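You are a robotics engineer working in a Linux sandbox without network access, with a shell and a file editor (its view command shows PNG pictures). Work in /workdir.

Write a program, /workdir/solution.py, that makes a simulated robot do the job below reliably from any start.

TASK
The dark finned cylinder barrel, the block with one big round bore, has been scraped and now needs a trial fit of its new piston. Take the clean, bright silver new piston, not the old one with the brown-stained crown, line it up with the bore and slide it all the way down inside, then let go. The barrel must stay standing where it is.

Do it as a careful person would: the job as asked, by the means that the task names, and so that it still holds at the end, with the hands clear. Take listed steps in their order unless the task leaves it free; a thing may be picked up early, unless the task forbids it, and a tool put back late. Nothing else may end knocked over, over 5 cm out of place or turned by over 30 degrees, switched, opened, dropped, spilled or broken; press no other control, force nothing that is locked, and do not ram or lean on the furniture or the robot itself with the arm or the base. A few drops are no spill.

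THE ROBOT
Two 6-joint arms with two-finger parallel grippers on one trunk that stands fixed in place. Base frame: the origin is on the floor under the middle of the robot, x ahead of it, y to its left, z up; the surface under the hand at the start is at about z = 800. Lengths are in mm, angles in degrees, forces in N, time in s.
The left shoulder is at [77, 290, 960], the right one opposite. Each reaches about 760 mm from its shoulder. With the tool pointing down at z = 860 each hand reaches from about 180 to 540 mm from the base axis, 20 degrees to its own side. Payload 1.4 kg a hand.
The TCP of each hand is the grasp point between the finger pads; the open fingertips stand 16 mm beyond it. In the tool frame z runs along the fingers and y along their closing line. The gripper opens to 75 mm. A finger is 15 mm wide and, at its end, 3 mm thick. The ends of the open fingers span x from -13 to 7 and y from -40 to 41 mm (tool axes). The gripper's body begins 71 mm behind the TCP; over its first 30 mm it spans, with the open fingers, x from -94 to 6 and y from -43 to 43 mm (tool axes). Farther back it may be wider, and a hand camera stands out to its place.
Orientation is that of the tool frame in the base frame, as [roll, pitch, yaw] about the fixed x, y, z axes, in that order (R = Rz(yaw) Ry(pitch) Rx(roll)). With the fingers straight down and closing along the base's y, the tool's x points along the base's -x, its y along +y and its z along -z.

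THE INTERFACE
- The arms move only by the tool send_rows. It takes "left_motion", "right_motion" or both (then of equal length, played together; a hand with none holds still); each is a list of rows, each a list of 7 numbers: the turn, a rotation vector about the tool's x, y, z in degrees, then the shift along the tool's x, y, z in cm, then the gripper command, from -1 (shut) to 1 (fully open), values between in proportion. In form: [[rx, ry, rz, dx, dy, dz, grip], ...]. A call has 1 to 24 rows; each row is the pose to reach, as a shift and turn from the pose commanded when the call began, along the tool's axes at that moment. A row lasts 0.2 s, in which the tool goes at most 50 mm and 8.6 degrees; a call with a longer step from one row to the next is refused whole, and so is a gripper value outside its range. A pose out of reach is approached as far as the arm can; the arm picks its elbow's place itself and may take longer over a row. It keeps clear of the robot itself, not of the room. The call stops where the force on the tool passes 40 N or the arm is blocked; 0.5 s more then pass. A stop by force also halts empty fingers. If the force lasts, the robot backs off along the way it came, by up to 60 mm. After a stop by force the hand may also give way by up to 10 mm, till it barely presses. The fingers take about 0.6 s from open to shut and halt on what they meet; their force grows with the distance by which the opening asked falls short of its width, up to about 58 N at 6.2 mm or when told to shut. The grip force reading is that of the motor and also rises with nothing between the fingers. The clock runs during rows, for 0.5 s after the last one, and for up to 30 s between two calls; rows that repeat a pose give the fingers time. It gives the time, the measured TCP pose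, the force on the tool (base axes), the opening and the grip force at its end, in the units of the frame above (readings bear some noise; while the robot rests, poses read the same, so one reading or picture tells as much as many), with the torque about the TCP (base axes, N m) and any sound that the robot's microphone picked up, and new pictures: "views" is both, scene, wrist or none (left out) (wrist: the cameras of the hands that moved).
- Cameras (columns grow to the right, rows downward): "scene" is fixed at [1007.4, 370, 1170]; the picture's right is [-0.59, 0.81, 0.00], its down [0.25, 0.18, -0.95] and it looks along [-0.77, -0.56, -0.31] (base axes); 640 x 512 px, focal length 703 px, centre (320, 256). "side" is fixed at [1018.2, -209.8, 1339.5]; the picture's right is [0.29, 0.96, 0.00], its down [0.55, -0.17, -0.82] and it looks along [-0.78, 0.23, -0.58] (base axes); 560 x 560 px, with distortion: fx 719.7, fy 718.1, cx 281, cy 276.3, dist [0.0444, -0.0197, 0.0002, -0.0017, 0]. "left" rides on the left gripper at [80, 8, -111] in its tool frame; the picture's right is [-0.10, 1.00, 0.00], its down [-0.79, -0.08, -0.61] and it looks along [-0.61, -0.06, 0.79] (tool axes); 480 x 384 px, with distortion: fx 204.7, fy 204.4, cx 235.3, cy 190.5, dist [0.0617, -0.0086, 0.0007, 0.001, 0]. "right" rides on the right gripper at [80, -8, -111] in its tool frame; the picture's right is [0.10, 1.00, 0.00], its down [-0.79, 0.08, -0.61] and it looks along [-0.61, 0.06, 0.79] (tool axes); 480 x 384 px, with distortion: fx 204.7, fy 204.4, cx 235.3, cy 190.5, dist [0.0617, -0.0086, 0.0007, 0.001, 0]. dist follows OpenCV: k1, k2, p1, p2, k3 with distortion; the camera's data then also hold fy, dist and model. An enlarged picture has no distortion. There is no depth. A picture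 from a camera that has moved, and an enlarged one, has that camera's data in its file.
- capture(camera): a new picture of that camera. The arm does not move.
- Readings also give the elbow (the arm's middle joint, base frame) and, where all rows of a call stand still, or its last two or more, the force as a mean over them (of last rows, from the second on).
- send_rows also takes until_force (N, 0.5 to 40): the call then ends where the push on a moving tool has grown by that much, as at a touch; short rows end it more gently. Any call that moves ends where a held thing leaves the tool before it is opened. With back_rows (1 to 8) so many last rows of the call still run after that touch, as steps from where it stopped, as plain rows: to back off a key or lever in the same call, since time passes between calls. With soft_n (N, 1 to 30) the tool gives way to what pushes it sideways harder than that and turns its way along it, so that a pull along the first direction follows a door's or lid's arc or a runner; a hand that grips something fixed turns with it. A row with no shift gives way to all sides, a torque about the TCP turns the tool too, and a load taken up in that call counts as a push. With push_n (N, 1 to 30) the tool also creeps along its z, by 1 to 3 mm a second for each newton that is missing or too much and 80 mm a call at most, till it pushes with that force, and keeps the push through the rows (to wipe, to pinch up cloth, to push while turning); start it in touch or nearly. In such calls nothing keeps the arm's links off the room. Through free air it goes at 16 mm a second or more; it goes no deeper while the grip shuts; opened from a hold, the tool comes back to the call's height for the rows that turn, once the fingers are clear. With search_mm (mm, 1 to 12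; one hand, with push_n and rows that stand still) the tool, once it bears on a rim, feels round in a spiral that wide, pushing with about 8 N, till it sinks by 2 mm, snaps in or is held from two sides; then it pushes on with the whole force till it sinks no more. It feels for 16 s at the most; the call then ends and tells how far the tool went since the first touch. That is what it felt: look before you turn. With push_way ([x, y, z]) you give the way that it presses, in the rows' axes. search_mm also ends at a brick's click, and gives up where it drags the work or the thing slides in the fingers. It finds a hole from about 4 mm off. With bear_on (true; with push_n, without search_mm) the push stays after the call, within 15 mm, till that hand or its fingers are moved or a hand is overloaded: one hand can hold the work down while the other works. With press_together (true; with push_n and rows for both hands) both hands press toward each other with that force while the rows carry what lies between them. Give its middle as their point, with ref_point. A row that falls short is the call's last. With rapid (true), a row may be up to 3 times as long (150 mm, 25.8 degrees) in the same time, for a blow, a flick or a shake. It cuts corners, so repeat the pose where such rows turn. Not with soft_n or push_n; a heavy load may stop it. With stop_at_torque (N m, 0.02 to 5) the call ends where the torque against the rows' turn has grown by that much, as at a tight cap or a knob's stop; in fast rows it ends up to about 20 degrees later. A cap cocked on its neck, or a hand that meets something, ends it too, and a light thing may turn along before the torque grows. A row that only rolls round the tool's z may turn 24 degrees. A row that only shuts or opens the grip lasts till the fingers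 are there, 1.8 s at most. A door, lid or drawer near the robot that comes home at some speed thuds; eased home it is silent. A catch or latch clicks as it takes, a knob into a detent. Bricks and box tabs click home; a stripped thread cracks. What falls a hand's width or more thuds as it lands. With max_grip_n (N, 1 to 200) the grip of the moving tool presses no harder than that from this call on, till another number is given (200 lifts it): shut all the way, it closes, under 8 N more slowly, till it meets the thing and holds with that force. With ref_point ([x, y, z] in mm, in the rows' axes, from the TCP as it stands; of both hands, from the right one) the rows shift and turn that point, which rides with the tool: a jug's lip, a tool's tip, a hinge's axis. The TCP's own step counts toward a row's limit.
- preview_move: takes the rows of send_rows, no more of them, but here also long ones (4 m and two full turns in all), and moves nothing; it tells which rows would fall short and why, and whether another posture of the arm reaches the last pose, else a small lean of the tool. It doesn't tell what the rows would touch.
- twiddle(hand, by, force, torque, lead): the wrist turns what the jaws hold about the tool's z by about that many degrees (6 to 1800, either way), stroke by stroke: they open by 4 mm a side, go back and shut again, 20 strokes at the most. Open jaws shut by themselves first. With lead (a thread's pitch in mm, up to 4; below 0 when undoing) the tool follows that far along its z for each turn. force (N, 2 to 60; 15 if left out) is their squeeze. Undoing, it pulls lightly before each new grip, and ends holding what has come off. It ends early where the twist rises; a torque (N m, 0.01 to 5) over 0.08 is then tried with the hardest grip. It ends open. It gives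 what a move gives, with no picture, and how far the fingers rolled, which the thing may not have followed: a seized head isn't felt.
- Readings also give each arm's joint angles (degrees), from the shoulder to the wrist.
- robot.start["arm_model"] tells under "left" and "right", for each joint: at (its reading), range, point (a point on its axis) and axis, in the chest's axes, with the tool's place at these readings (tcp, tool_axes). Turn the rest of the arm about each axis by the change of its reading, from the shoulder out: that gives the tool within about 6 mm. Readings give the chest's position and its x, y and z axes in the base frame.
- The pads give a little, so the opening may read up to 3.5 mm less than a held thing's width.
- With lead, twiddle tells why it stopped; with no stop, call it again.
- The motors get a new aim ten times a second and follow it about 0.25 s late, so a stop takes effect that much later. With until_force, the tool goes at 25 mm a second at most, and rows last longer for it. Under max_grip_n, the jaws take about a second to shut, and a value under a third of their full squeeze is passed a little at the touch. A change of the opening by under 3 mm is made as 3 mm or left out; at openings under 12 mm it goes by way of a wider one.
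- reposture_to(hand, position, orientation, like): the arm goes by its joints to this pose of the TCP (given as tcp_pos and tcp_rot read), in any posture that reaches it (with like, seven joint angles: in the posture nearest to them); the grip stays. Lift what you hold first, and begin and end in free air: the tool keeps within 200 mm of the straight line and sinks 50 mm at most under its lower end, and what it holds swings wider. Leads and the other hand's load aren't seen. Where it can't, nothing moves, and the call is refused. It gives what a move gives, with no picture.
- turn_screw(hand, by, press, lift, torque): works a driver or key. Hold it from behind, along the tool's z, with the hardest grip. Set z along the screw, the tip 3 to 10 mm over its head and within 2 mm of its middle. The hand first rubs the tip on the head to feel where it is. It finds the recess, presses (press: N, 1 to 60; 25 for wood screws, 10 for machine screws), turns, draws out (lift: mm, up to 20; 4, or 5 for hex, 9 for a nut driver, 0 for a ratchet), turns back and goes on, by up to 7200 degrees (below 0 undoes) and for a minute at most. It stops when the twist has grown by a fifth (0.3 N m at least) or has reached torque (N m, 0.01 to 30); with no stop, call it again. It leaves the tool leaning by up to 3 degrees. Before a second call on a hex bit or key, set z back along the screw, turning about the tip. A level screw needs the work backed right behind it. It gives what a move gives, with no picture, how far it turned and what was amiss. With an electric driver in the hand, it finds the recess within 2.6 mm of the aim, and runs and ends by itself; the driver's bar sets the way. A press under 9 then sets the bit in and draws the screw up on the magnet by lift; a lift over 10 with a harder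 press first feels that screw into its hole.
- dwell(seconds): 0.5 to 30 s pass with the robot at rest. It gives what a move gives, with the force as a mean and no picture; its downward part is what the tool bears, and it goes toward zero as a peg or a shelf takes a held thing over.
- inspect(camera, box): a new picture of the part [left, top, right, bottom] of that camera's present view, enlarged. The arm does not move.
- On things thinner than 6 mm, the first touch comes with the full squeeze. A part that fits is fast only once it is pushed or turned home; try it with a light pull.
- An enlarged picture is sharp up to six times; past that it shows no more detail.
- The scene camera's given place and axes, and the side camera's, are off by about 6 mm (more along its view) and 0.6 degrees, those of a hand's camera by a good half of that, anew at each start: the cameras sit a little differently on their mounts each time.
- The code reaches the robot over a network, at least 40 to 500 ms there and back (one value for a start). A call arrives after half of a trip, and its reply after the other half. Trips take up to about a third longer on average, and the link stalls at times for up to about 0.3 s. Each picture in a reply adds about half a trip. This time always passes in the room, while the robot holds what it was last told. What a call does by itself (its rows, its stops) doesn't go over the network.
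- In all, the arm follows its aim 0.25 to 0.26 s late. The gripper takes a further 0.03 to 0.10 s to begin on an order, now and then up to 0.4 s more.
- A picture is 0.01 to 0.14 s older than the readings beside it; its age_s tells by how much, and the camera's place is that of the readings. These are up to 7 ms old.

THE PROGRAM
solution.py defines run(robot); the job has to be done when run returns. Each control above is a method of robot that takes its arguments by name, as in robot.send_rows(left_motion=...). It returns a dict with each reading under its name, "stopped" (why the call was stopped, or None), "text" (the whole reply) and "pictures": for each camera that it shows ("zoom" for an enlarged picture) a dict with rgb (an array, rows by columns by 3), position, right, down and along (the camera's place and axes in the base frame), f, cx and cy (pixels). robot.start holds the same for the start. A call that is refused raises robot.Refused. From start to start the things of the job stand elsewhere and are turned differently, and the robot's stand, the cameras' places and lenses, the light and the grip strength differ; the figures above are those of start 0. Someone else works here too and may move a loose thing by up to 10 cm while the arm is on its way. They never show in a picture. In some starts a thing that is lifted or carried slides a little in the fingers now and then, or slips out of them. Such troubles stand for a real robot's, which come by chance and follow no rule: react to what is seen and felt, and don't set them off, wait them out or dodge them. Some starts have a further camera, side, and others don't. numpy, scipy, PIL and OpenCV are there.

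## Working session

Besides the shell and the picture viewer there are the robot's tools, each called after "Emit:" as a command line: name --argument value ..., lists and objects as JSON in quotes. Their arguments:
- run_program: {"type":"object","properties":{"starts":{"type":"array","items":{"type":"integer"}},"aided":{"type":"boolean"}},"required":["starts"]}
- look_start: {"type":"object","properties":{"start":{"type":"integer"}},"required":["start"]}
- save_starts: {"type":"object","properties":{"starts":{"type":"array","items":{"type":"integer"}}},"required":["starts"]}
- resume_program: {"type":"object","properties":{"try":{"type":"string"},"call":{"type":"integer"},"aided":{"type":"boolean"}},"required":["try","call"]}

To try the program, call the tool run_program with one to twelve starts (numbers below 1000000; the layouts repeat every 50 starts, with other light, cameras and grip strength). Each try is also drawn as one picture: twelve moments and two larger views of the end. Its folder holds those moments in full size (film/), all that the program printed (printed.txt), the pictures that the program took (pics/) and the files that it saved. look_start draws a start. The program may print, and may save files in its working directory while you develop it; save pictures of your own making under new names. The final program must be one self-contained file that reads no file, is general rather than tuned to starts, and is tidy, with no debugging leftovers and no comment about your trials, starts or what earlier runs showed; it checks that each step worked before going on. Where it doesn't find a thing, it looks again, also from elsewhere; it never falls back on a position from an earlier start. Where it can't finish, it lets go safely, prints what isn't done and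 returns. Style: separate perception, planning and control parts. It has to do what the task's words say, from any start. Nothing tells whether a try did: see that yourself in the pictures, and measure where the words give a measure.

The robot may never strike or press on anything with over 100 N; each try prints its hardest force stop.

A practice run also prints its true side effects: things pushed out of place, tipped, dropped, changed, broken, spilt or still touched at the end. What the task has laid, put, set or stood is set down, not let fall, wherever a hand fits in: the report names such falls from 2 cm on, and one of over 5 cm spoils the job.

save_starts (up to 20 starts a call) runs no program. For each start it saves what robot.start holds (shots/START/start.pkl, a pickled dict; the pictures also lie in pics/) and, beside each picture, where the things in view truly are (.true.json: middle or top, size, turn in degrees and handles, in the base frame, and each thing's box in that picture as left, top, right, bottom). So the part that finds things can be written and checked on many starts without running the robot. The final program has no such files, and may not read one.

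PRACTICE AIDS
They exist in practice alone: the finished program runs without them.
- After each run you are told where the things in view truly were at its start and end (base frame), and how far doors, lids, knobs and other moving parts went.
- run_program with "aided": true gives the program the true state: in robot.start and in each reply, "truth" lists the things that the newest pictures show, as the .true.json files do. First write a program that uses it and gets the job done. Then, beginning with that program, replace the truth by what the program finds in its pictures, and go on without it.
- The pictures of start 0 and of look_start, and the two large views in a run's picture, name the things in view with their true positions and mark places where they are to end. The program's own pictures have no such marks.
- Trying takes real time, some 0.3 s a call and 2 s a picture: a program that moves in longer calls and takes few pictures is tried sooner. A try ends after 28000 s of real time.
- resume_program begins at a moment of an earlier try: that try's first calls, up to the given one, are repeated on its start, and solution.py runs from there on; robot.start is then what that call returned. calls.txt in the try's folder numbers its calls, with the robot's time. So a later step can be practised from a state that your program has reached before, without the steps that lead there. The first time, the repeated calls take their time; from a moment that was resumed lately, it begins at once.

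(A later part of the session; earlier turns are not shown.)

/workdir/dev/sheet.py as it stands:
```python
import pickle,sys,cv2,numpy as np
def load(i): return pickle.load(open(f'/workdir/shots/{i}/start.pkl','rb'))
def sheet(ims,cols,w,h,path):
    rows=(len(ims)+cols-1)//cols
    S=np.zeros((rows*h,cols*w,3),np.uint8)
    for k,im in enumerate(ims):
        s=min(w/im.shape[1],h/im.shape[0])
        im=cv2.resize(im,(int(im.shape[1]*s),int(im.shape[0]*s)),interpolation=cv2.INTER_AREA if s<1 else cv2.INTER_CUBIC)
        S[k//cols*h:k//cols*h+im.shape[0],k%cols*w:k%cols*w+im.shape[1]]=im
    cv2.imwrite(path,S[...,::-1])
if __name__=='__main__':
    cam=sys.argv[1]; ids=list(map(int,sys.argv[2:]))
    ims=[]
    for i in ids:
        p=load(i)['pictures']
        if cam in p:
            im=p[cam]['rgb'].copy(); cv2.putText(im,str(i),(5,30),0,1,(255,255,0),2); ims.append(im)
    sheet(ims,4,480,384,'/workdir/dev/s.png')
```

View /workdir/dev/s.png

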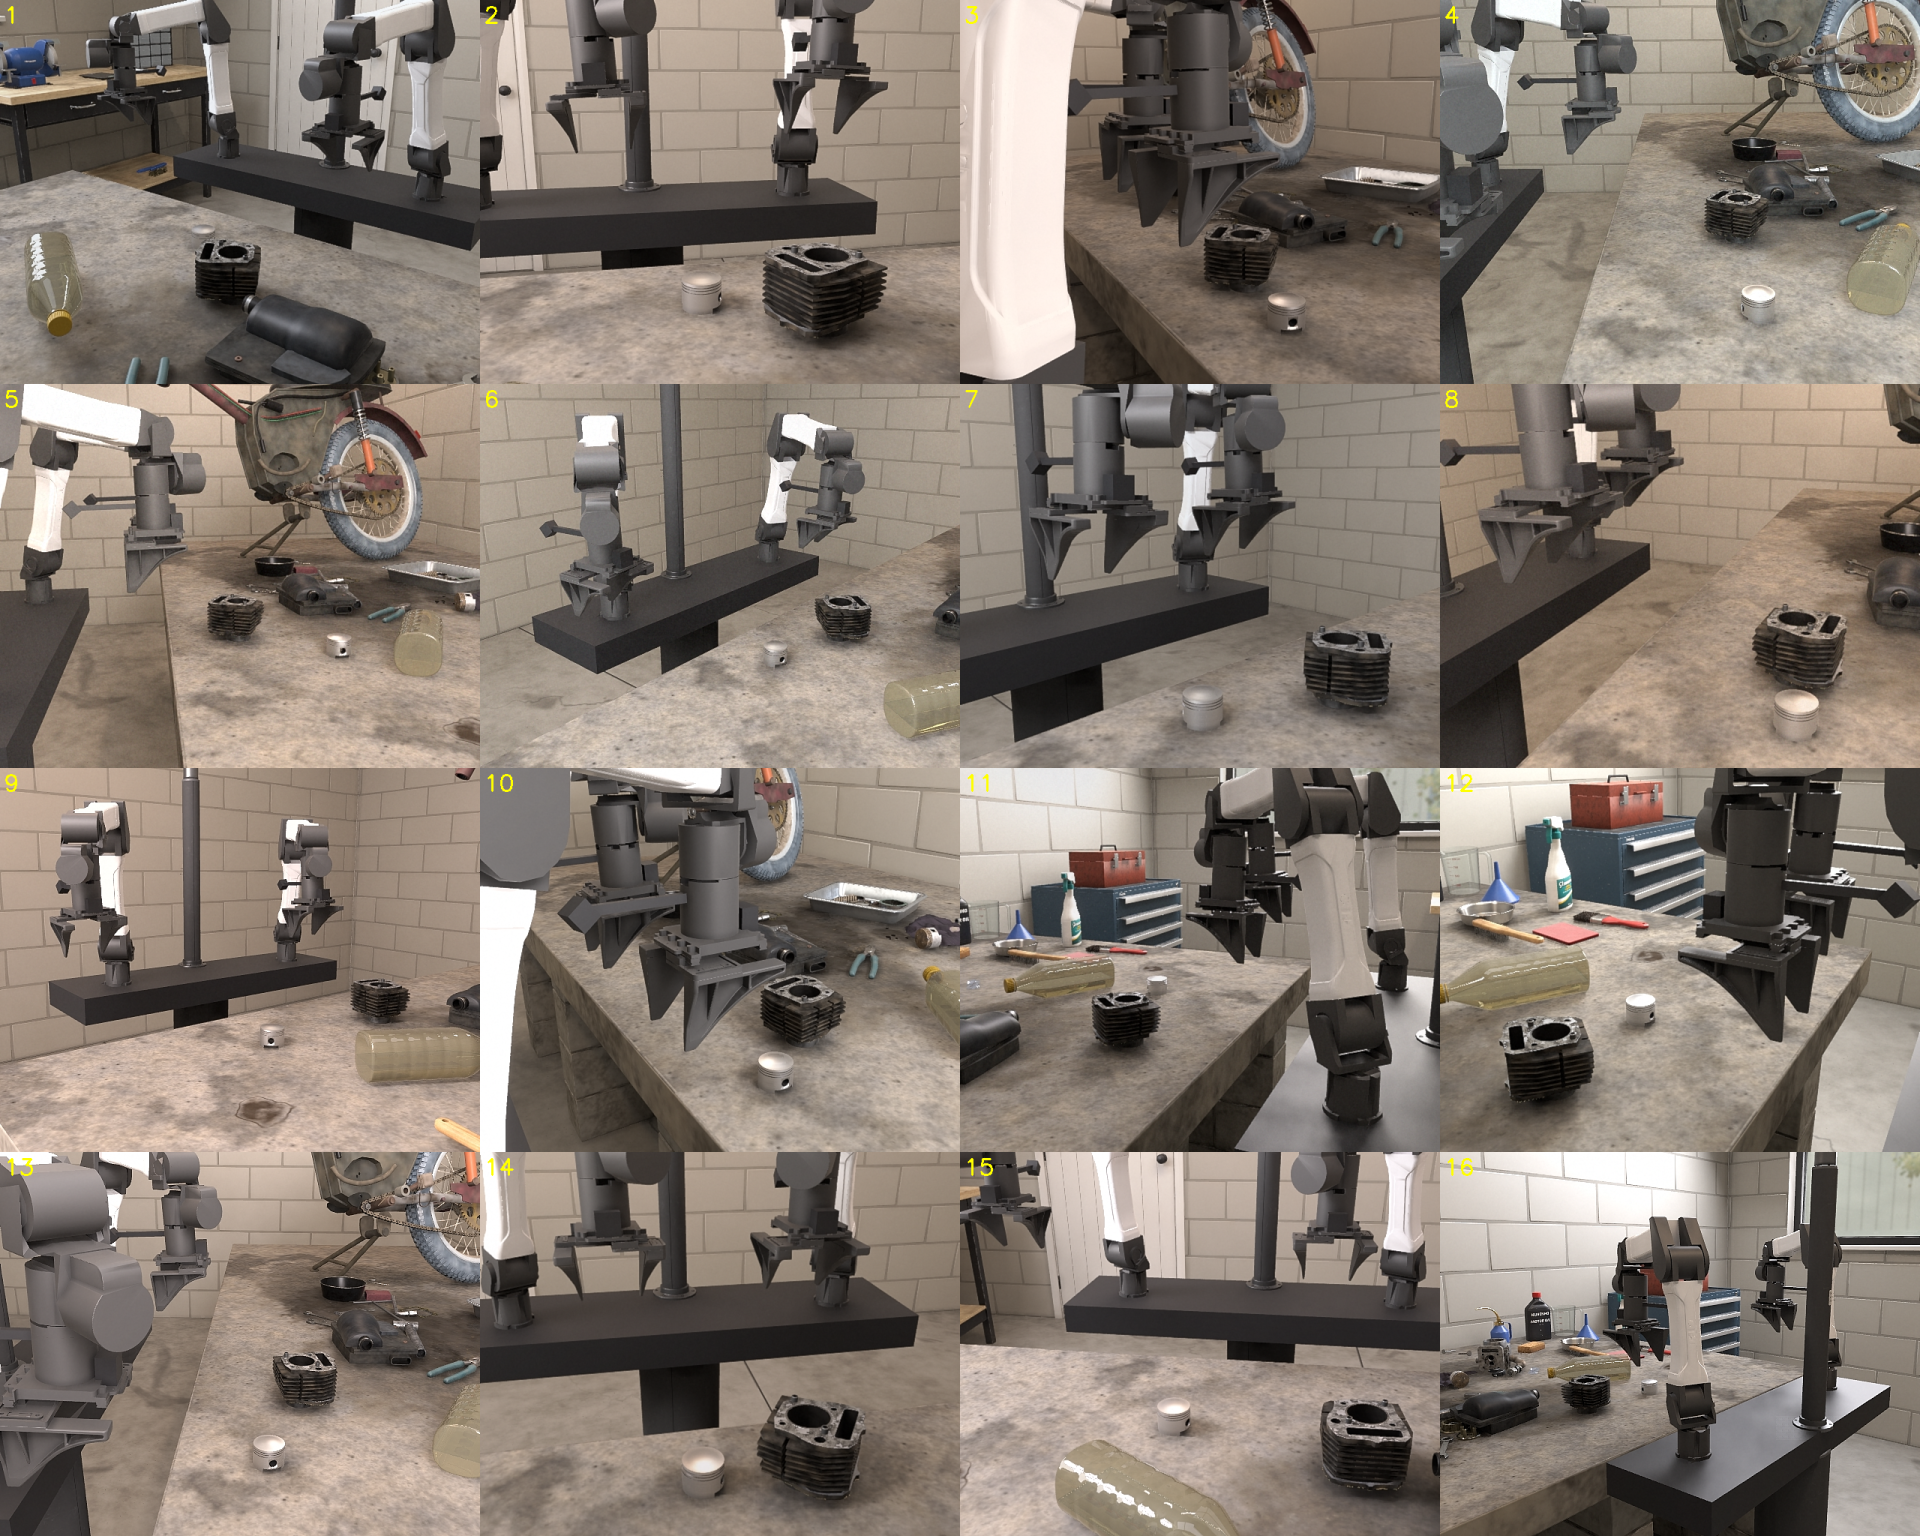

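Emit:
save_starts --starts '[40,41,42,43,44,45,46,47,48,49,50,51,52,53,54,55,56,57,58,59]'

```text
shots/40: start.pkl, pics/000_scene.true.json, pics/000_right.true.json, pics/000_left.true.json, pics/000_side.true.json
shots/41: start.pkl, pics/000_scene.true.json, pics/000_right.true.json, pics/000_left.true.json, pics/000_side.true.json
shots/42: start.pkl, pics/000_scene.true.json, pics/000_right.true.json, pics/000_left.true.json, pics/000_side.true.json
shots/43: start.pkl, pics/000_scene.true.json, pics/000_right.true.json, pics/000_left.true.json, pics/000_side.true.json
shots/44: start.pkl, pics/000_scene.true.json, pics/000_right.true.json, pics/000_left.true.json, pics/000_side.true.json
shots/45: start.pkl, pics/000_scene.true.json, pics/000_right.true.json, pics/000_left.true.json, pics/000_side.true.json
shots/46: start.pkl, pics/000_scene.true.json, pics/000_right.true.json, pics/000_left.true.json, pics/000_side.true.json
shots/47: start.pkl, pics/000_scene.true.json, pics/000_right.true.json, pics/000_left.true.json, pics/000_side.true.json
shots/48: start.pkl, pics/000_scene.true.json, pics/000_right.true.json, pics/000_left.true.json, pics/000_side.true.json
shots/49: start.pkl, pics/000_scene.true.json, pics/000_right.true.json, pics/000_left.true.json, pics/000_side.true.json
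shots/50: start.pkl, pics/000_scene.true.json, pics/000_right.true.json, pics/000_left.true.json, pics/000_side.true.json
shots/51: start.pkl, pics/000_scene.true.json, pics/000_right.true.json, pics/000_left.true.json, pics/000_side.true.json
shots/52: start.pkl, pics/000_scene.true.json, pics/000_right.true.json, pics/000_left.true.json, pics/000_side.true.json
shots/53: start.pkl, pics/000_scene.true.json, pics/000_right.true.json, pics/000_left.true.json, pics/000_side.true.json
shots/54: start.pkl, pics/000_scene.true.json, pics/000_right.true.json, pics/000_left.true.json, pics/000_side.true.json
shots/55: start.pkl, pics/000_scene.true.json, pics/000_right.true.json, pics/000_left.true.json, pics/000_side.true.json
shots/56: start.pkl, pics/000_scene.true.json, pics/000_right.true.json, pics/000_left.true.json, pics/000_side.true.json
shots/57: start.pkl, pics/000_scene.true.json, pics/000_right.true.json, pics/000_left.true.json, pics/000_side.true.json
shots/58: start.pkl, pics/000_scene.true.json, pics/000_right.true.json, pics/000_left.true.json, pics/000_side.true.json
shots/59: start.pkl, pics/000_scene.true.json, pics/000_right.true.json, pics/000_left.true.json, pics/000_side.true.json
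```

```bash
cd /workdir; python3 dev/sheet.py side 1 2 3 4 5 6 7 8 9 10 11 12 13 14 15 16; cp dev/s.png dev/s1.png; python3 dev/sheet.py right 1 2 3 4 5 6 7 8 9 10 11 12 13 14 15 16
```

```text
(no output)
```

View /workdir/dev/s1.png

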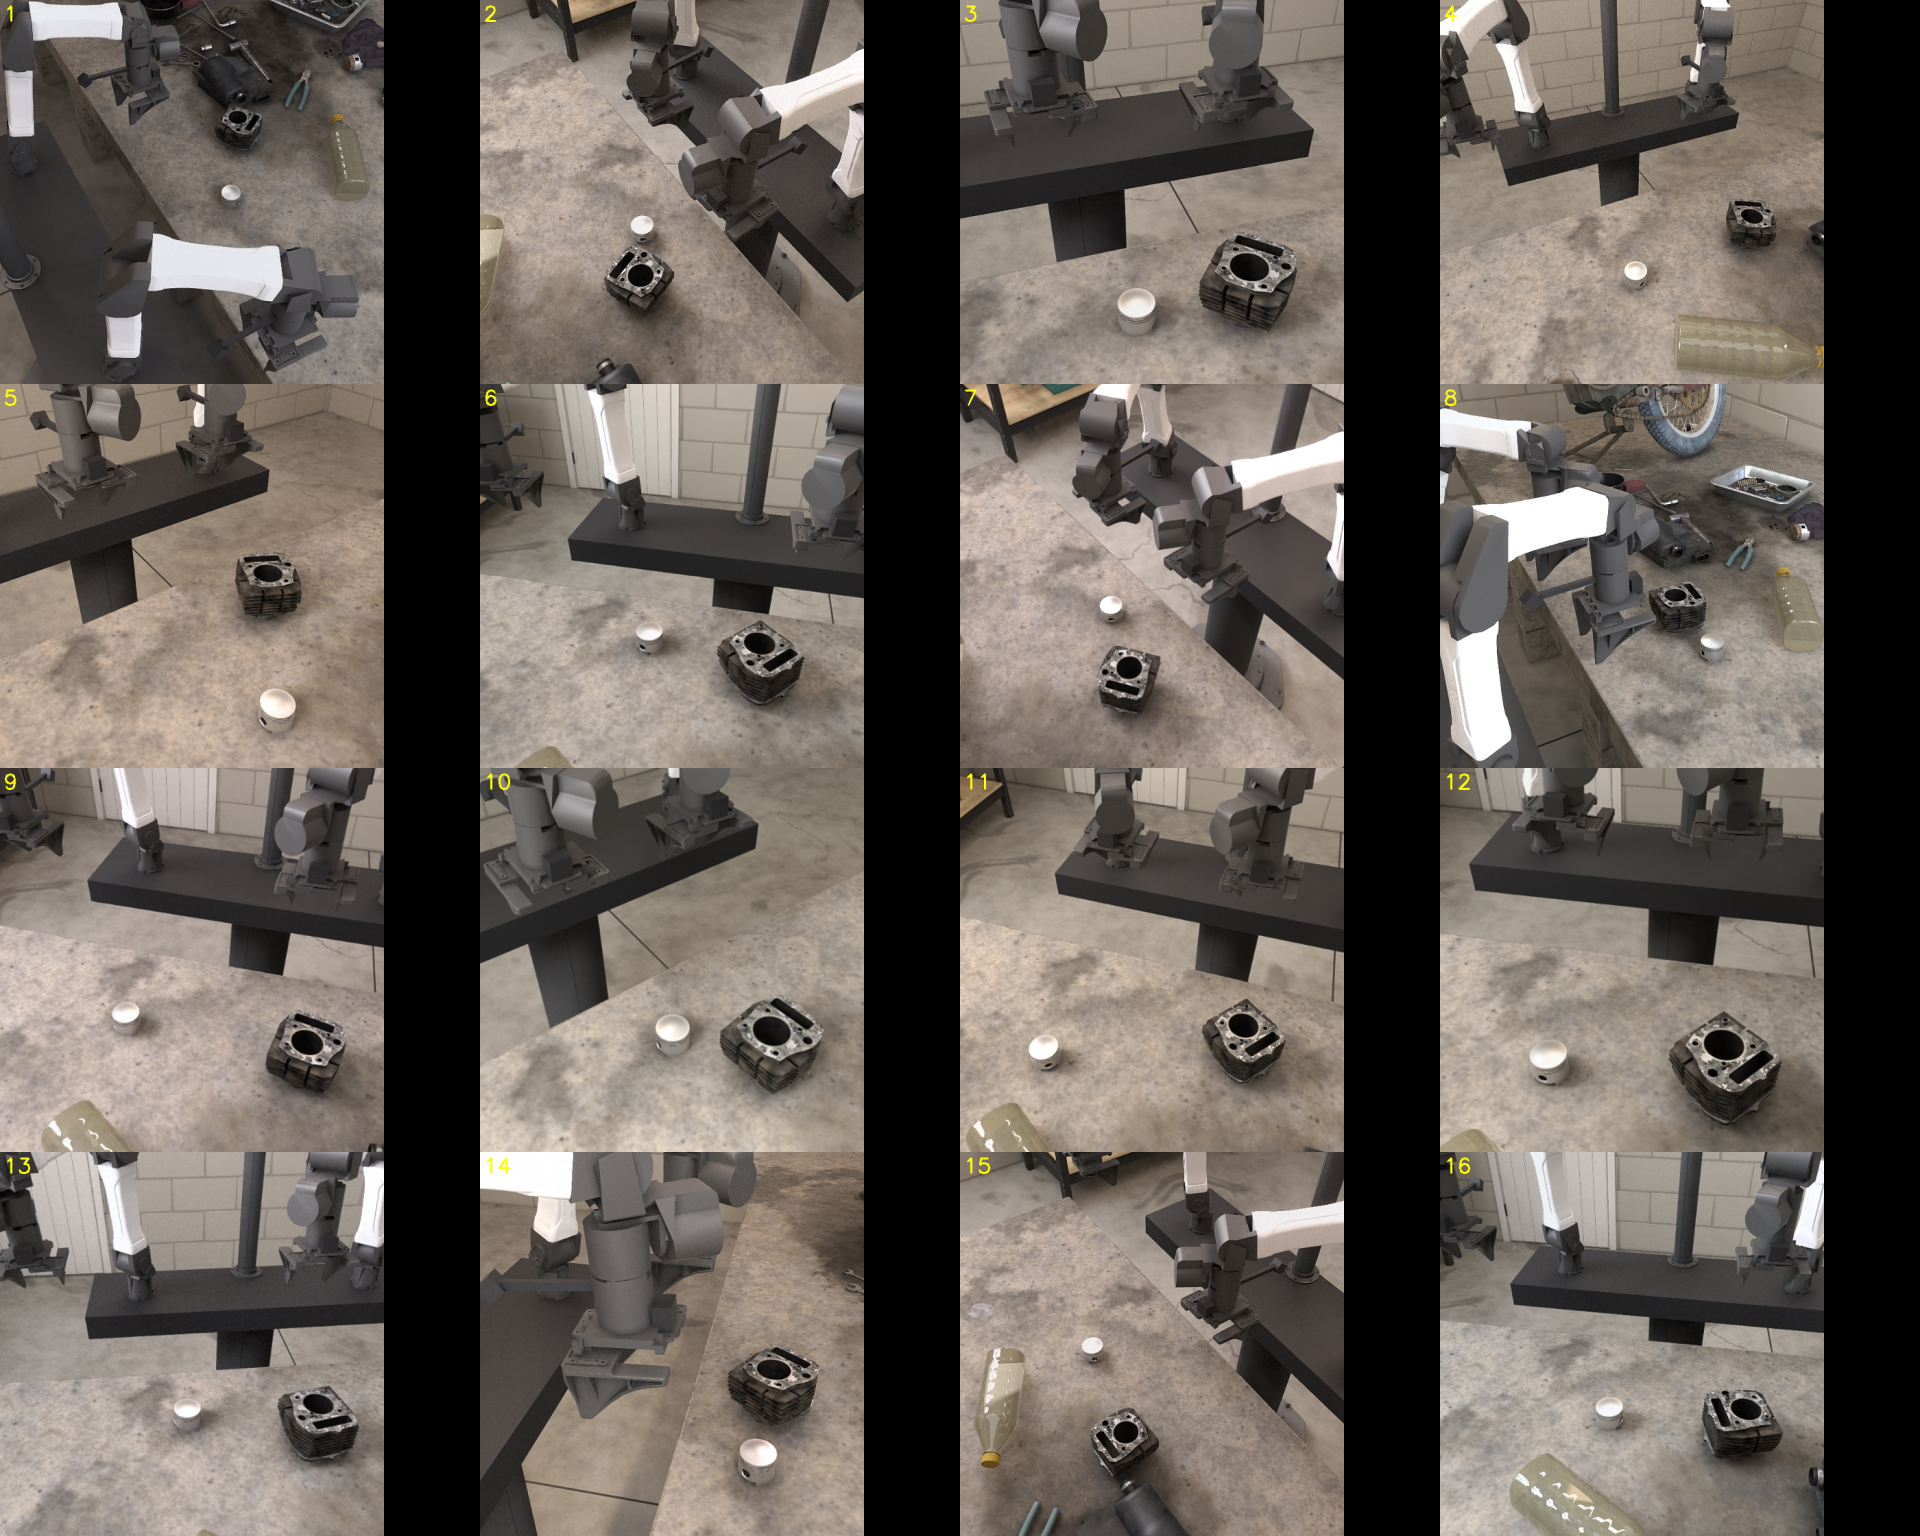

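View /workdir/dev/s.png

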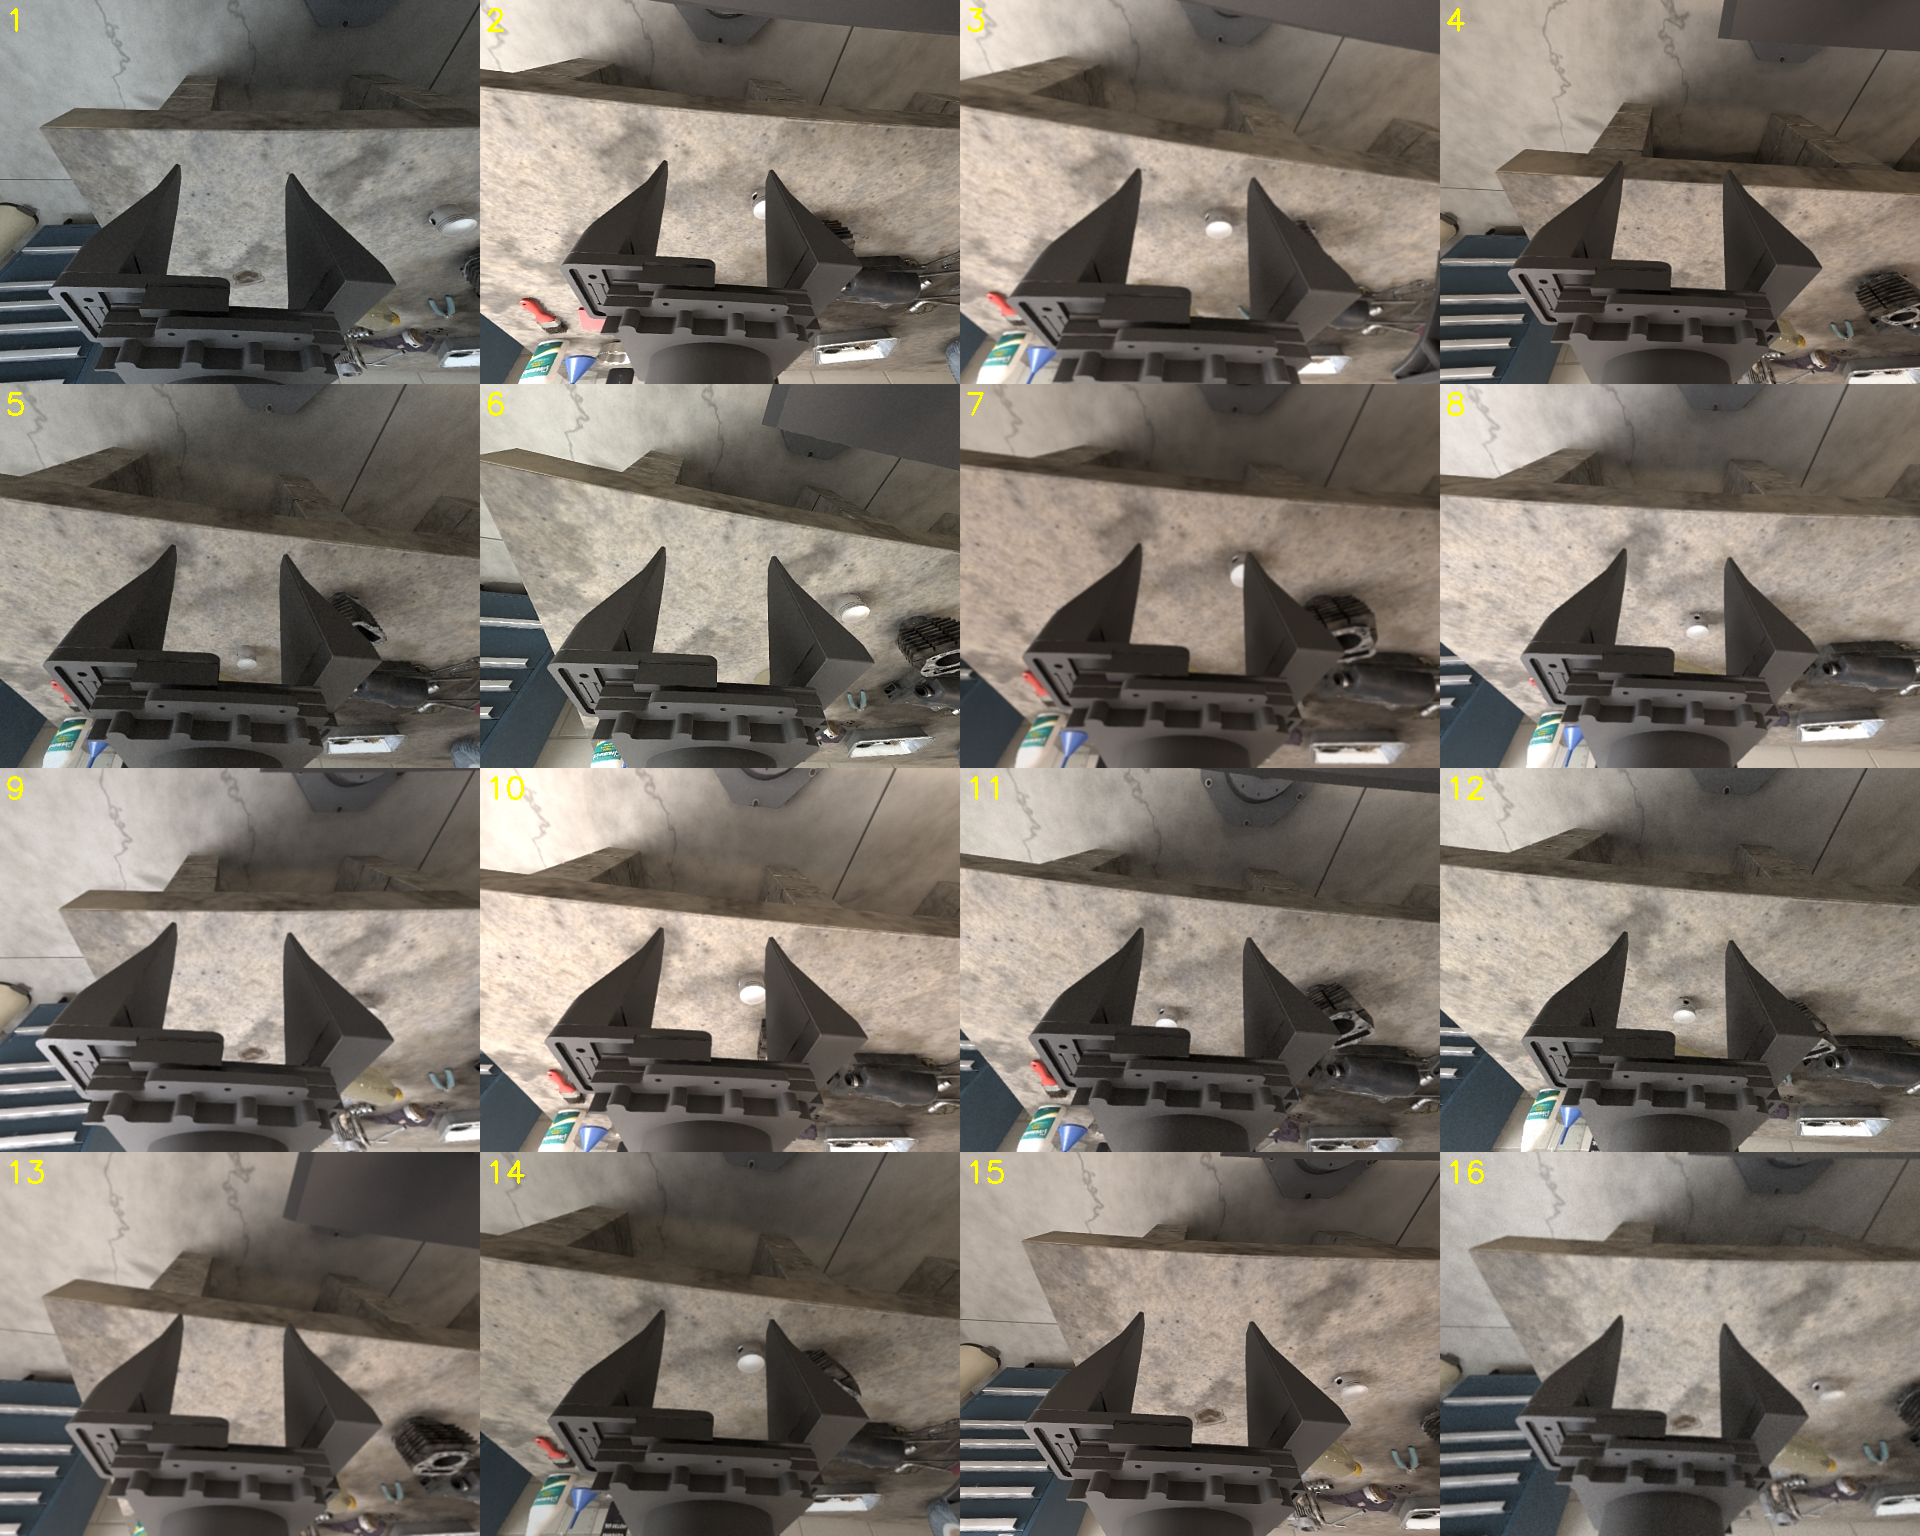

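```bash
cd /workdir; cat > dev/truth.py <<'E'
import json,glob,pickle,numpy as np
def truth(i):
    d={}
    for f in sorted(glob.glob(f'/workdir/shots/{i}/pics/*.true.json')):
        for o in json.load(open(f))['things']:
            d.setdefault(o['name'],[])
            oo={k:v for k,v in o.items() if k!='box'}
            if oo not in d[o['name']]: d[o['name']].append(oo)
    pins=np.array([p['centre'] for p in d['dowel pin']])
    d['bore']=pins.mean(0); d['piston']=np.array(d['new piston'][0]['centre']); d['piston'][2]=839
    return d
if __name__=='__main__':
  for i in range(60):
    d=truth(i); s=pickle.load(open(f'/workdir/shots/{i}/start.pkl','rb'))
    P=d['piston'];B=d['bore']
    def r(p,sy): return int(np.hypot(p[0]-60,p[1]-sy))
    print(i,P[:2],B[:2],'L',r(P,300),r(B,300),'R',r(P,-300),r(B,-300),'d',int(np.hypot(*(P-B)[:2])),list(s['pictures']),[k for k in d if k not in('new piston','dowel pin','cylinder barrel','bore','piston','air filter box','cylinder bore')], d['new piston'][0]['size'],d['new piston'][0]['tilt'],d['cylinder barrel'][0]['foot_top_z'])
E
python3 dev/truth.py
```

```text
0 [ 606. -123.] [534.  37.] L 690 542 R 573 581 d 175 ['scene', 'right', 'left', 'side'] [] [49.0, 49.0, 40.0] 0 [800.0, 888.0]
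1 [494. -30.] [626. 151.] L 545 585 R 511 723 d 224 ['scene', 'right', 'left', 'side'] [] [49.0, 49.0, 40.0] 0 [800.0, 888.0]
2 [427.  57.] [509. 188.] L 440 462 R 511 663 d 154 ['scene', 'right', 'left', 'side'] [] [49.0, 49.0, 40.0] 0 [800.0, 888.0]
3 [467. -11.] [494. 133.] L 512 465 R 499 613 d 146 ['scene', 'right', 'left', 'side'] [] [49.0, 49.0, 40.0] 0 [800.0, 888.0]
4 [ 640. -231.] [648.  72.] L 786 630 R 584 695 d 303 ['scene', 'right', 'left', 'side'] [] [49.0, 49.0, 40.0] 0 [800.0, 888.0]
5 [716. -42.] [528. 100.] L 739 508 R 704 615 d 235 ['scene', 'right', 'left', 'side'] [] [49.0, 49.0, 40.0] 0 [800.0, 888.0]
6 [ 414. -158.] [454.  41.] L 578 471 R 381 521 d 202 ['scene', 'right', 'left', 'side'] [] [49.0, 49.0, 40.0] 0 [800.0, 888.0]
7 [436. -34.] [520. 140.] L 502 487 R 460 636 d 193 ['scene', 'right', 'left', 'side'] [] [49.0, 49.0, 40.0] 0 [800.0, 888.0]
8 [ 586. -103.] [564.  21.] L 662 576 R 561 597 d 125 ['scene', 'right', 'left', 'side'] [] [49.0, 49.0, 40.0] 0 [800.0, 888.0]
9 [ 535. -186.] [560. 136.] L 679 526 R 488 663 d 322 ['scene', 'right', 'left', 'side'] [] [49.0, 49.0, 40.0] 0 [800.0, 888.0]
10 [506. -49.] [620.  31.] L 566 621 R 511 650 d 139 ['scene', 'right', 'left', 'side'] [] [49.0, 49.0, 40.0] 0 [800.0, 888.0]
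11 [ 616. -231.] [503.  92.] L 768 489 R 560 591 d 342 ['scene', 'right', 'left', 'side'] [] [49.0, 49.0, 40.0] 0 [800.0, 888.0]
12 [ 593. -129.] [578. 100.] L 684 555 R 559 654 d 229 ['scene', 'right', 'left', 'side'] [] [49.0, 49.0, 40.0] 0 [800.0, 888.0]
13 [ 475. -213.] [539.   5.] L 659 562 R 424 567 d 227 ['scene', 'right', 'left', 'side'] [] [49.0, 49.0, 40.0] 0 [800.0, 888.0]
14 [490. -33.] [499.   89.5] L 543 486 R 506 586 d 122 ['scene', 'right', 'left', 'side'] [] [49.0, 49.0, 40.0] 0 [800.0, 888.0]
15 [ 529. -110.] [600.  157.5] L 622 558 R 506 707 d 276 ['scene', 'right', 'left', 'side'] [] [49.0, 49.0, 40.0] 0 [800.0, 888.0]
16 [539. -99.] [557. 138.] L 623 522 R 519 662 d 237 ['scene', 'right', 'left', 'side'] [] [49.0, 49.0, 40.0] 0 [800.0, 888.0]
17 [445. -14.] [589.  51.] L 496 584 R 479 634 d 157 ['scene', 'right', 'left', 'side'] [] [49.0, 49.0, 40.0] 0 [800.0, 888.0]
18 [483. -91.] [626. 132.] L 576 590 R 471 712 d 264 ['scene', 'right', 'left', 'side'] [] [49.0, 49.0, 40.0] 0 [800.0, 888.0]
19 [ 621. -102.] [597. 129.] L 690 563 R 594 687 d 232 ['scene', 'right', 'left', 'side'] [] [49.0, 49.0, 40.0] 0 [800.0, 888.0]
20 [ 486. -184.] [444.   37.5] L 644 465 R 441 511 d 225 ['scene', 'right', 'left', 'side'] [] [49.0, 49.0, 40.0] 0 [800.0, 888.0]
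21 [477.  21.] [633. -53.] L 501 673 R 526 623 d 172 ['scene', 'right', 'left', 'side'] [] [49.0, 49.0, 40.0] 0 [800.0, 888.0]
22 [ 533. -137.] [625.   41.5] L 643 621 R 500 660 d 200 ['scene', 'right', 'left', 'side'] [] [49.0, 49.0, 40.0] 0 [800.0, 888.0]
23 [ 608. -133.] [544. 208.] L 698 492 R 572 701 d 346 ['scene', 'right', 'left', 'side'] [] [49.0, 49.0, 40.0] 0 [800.0, 888.0]
24 [719. -67.] [643.  74.] L 754 625 R 698 692 d 160 ['scene', 'right', 'left', 'side'] [] [49.0, 49.0, 40.0] 0 [800.0, 888.0]
25 [718. -50.] [490.  130.5] L 745 462 R 703 608 d 290 ['scene', 'right', 'left', 'side'] [] [49.0, 49.0, 40.0] 0 [800.0, 888.0]
26 [684. -51.] [630.   55.5] L 715 620 R 671 671 d 119 ['scene', 'right', 'left', 'side'] [] [49.0, 49.0, 40.0] 0 [800.0, 888.0]
27 [ 500. -109.] [610.   54.5] L 600 602 R 479 654 d 197 ['scene', 'right', 'left', 'side'] [] [49.0, 49.0, 40.0] 0 [800.0, 888.0]
28 [ 649. -181.] [557.  53.] L 760 554 R 600 609 d 251 ['scene', 'right', 'left', 'side'] [] [49.0, 49.0, 40.0] 0 [800.0, 888.0]
29 [ 587. -107.] [637.  110.5] L 665 607 R 561 708 d 223 ['scene', 'right', 'left', 'side'] [] [49.0, 49.0, 40.0] 0 [800.0, 888.0]
30 [ 557. -222.] [637. -37.] L 720 668 R 503 634 d 201 ['scene', 'right', 'left', 'side'] [] [49.0, 49.0, 40.0] 0 [800.0, 888.0]
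31 [653.  30.] [549. 187.] L 651 501 R 678 690 d 188 ['scene', 'right', 'left', 'side'] [] [49.0, 49.0, 40.0] 0 [800.0, 888.0]
32 [ 582. -247.] [534.  64.] L 756 529 R 524 597 d 314 ['scene', 'right', 'left', 'side'] [] [49.0, 49.0, 40.0] 0 [800.0, 888.0]
33 [721.  -1.] [608. 184.] L 726 560 R 725 731 d 216 ['scene', 'right', 'left', 'side'] [] [49.0, 49.0, 40.0] 0 [800.0, 888.0]
34 [410. -75.] [583.   33.5] L 512 586 R 416 620 d 204 ['scene', 'right', 'left', 'side'] [] [49.0, 49.0, 40.0] 0 [800.0, 888.0]
35 [562. -47.] [482. 164.] L 610 443 R 562 627 d 225 ['scene', 'right', 'left', 'side'] [] [49.0, 49.0, 40.0] 0 [800.0, 888.0]
36 [471.   4.] [506. 235.] L 506 450 R 511 696 d 233 ['scene', 'right', 'left', 'side'] [] [49.0, 49.0, 40.0] 0 [800.0, 888.0]
37 [ 566. -132.] [494.  96.] L 665 479 R 533 587 d 239 ['scene', 'right', 'left', 'side'] [] [49.0, 49.0, 40.0] 0 [800.0, 888.0]
38 [639. -96.] [464. 128.] L 701 439 R 613 588 d 284 ['scene', 'right', 'left', 'side'] [] [49.0, 49.0, 40.0] 0 [800.0, 888.0]
39 [620. -40.] [491. 210.] L 655 440 R 617 667 d 281 ['scene', 'right', 'left', 'side'] [] [49.0, 49.0, 40.0] 0 [800.0, 888.0]
40 [ 499. -163.] [512. 103.] L 638 493 R 459 605 d 266 ['scene', 'right', 'left', 'side'] [] [49.0, 49.0, 40.0] 0 [800.0, 888.0]
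41 [431. -32.] [503. 190.] L 497 456 R 457 660 d 233 ['scene', 'right', 'left', 'side'] ['pressure plate', 'large spanner'] [49.0, 49.0, 40.0] 0 [800.0, 888.0]
42 [618. -30.] [491. 111.] L 648 470 R 619 595 d 189 ['scene', 'right', 'left', 'side'] [] [49.0, 49.0, 40.0] 0 [800.0, 888.0]
43 [ 460. -110.] [490.  76.] L 572 484 R 442 571 d 188 ['scene', 'right', 'left', 'side'] [] [49.0, 49.0, 40.0] 0 [800.0, 888.0]
44 [ 538. -140.] [501.   63.5] L 649 500 R 504 571 d 206 ['scene', 'right', 'left', 'side'] [] [49.0, 49.0, 40.0] 0 [800.0, 888.0]
45 [ 447. -108.] [586.  39.] L 562 587 R 432 625 d 202 ['scene', 'right', 'left', 'side'] [] [49.0, 49.0, 40.0] 0 [800.0, 888.0]
46 [587.   7.] [676. 156.] L 602 632 R 609 766 d 173 ['scene', 'right', 'left', 'side'] [] [49.0, 49.0, 40.0] 0 [800.0, 888.0]
47 [555.  70.] [492. 226.] L 545 438 R 618 680 d 168 ['scene', 'right', 'left', 'side'] ['pressure plate', 'large spanner'] [49.0, 49.0, 40.0] 0 [800.0, 888.0]
48 [569. -91.] [626.   29.5] L 641 627 R 550 654 d 133 ['scene', 'right', 'left', 'side'] [] [49.0, 49.0, 40.0] 0 [800.0, 888.0]
49 [ 491. -167.] [515.  48.] L 635 520 R 451 572 d 216 ['scene', 'right', 'left', 'side'] [] [49.0, 49.0, 40.0] 0 [800.0, 888.0]
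50 [ 606. -123.] [534.  37.] L 690 542 R 573 581 d 175 ['scene', 'right', 'left', 'side'] [] [49.0, 49.0, 40.0] 0 [800.0, 888.0]
51 [494. -30.] [626. 151.] L 545 585 R 511 723 d 224 ['scene', 'right', 'left', 'side'] [] [49.0, 49.0, 40.0] 0 [800.0, 888.0]
52 [427.  57.] [509. 188.] L 440 462 R 511 663 d 154 ['scene', 'right', 'left', 'side'] ['pressure plate', 'large spanner'] [49.0, 49.0, 40.0] 0 [800.0, 888.0]
53 [467. -11.] [494. 133.] L 512 465 R 499 613 d 146 ['scene', 'right', 'left', 'side'] [] [49.0, 49.0, 40.0] 0 [800.0, 888.0]
54 [ 640. -231.] [648.  72.] L 786 630 R 584 695 d 303 ['scene', 'right', 'left', 'side'] [] [49.0, 49.0, 40.0] 0 [800.0, 888.0]
55 [716. -42.] [528. 100.] L 739 508 R 704 615 d 235 ['scene', 'right', 'left', 'side'] [] [49.0, 49.0, 40.0] 0 [800.0, 888.0]
56 [ 414. -158.] [454.  41.] L 578 471 R 381 521 d 202 ['scene', 'right', 'left', 'side'] [] [49.0, 49.0, 40.0] 0 [800.0, 888.0]
57 [436. -34.] [520. 140.] L 502 487 R 460 636 d 193 ['scene', 'right', 'left', 'side'] [] [49.0, 49.0, 40.0] 0 [800.0, 888.0]
58 [ 586. -103.] [564.  21.] L 662 576 R 561 597 d 125 ['scene', 'right', 'left', 'side'] [] [49.0, 49.0, 40.0] 0 [800.0, 888.0]
59 [ 535. -186.] [560. 136.] L 679 526 R 488 663 d 322 ['scene', 'right', 'left', 'side'] [] [49.0, 49.0, 40.0] 0 [800.0, 888.0]
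```

Emit:
look_start --start 3

```text
t: 0.0
left_tcp_pos: [292.2, 165.1, 995.9]
left_tcp_rot: [179.7, 0.6, -180.0]
left_contact_force: [-0.2, -0.2, 0.7]
left_wrist_torque: [-0.01, 0.0, 0.01]
left_opening: 75.1
left_finger_force: 0.1
left_joint angles: [26.3, 7.4, 0.0, 93.0, 79.2, 90.5, 26.4]
left_elbow: [108.9, 276.0, 1221.8]
right_tcp_pos: [257.5, -92.8, 995.4]
right_tcp_rot: [-179.9, 0.4, -179.9]
right_contact_force: [0.6, -0.3, 0.6]
right_wrist_torque: [0.0, -0.03, -0.02]
right_opening: 75.1
right_finger_force: 0.1
right_joint angles: [40.8, 10.0, 0.0, 90.1, 79.7, 90.4, 40.7]
right_elbow: [110.1, -257.1, 1220.0]
chest position: [0.1, 0.1, 960.2]
chest axes: [[1.0, -0.0002, 0.0], [0.0002, 1.0, 0.0], [0.0, 0.0, 1.0]]
pictures: runs/004_start3/pics/000_scene.png, runs/004_start3/pics/000_right.png, runs/004_start3/pics/000_left.png, runs/004_start3/pics/000_side.png
```

View /workdir/runs/004_start3/pics/000_side.png

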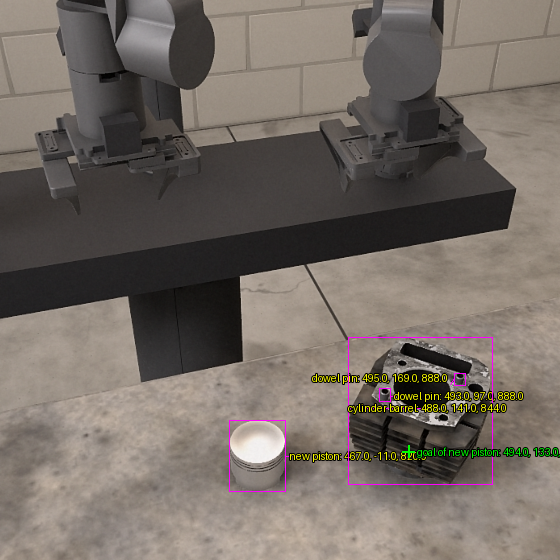

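```bash
cd /workdir; python3 dev/sheet.py scene 17 18 19 20 21 22 23 24 25 26 33 41 46 47 52 55
```

```text
(no output)
```

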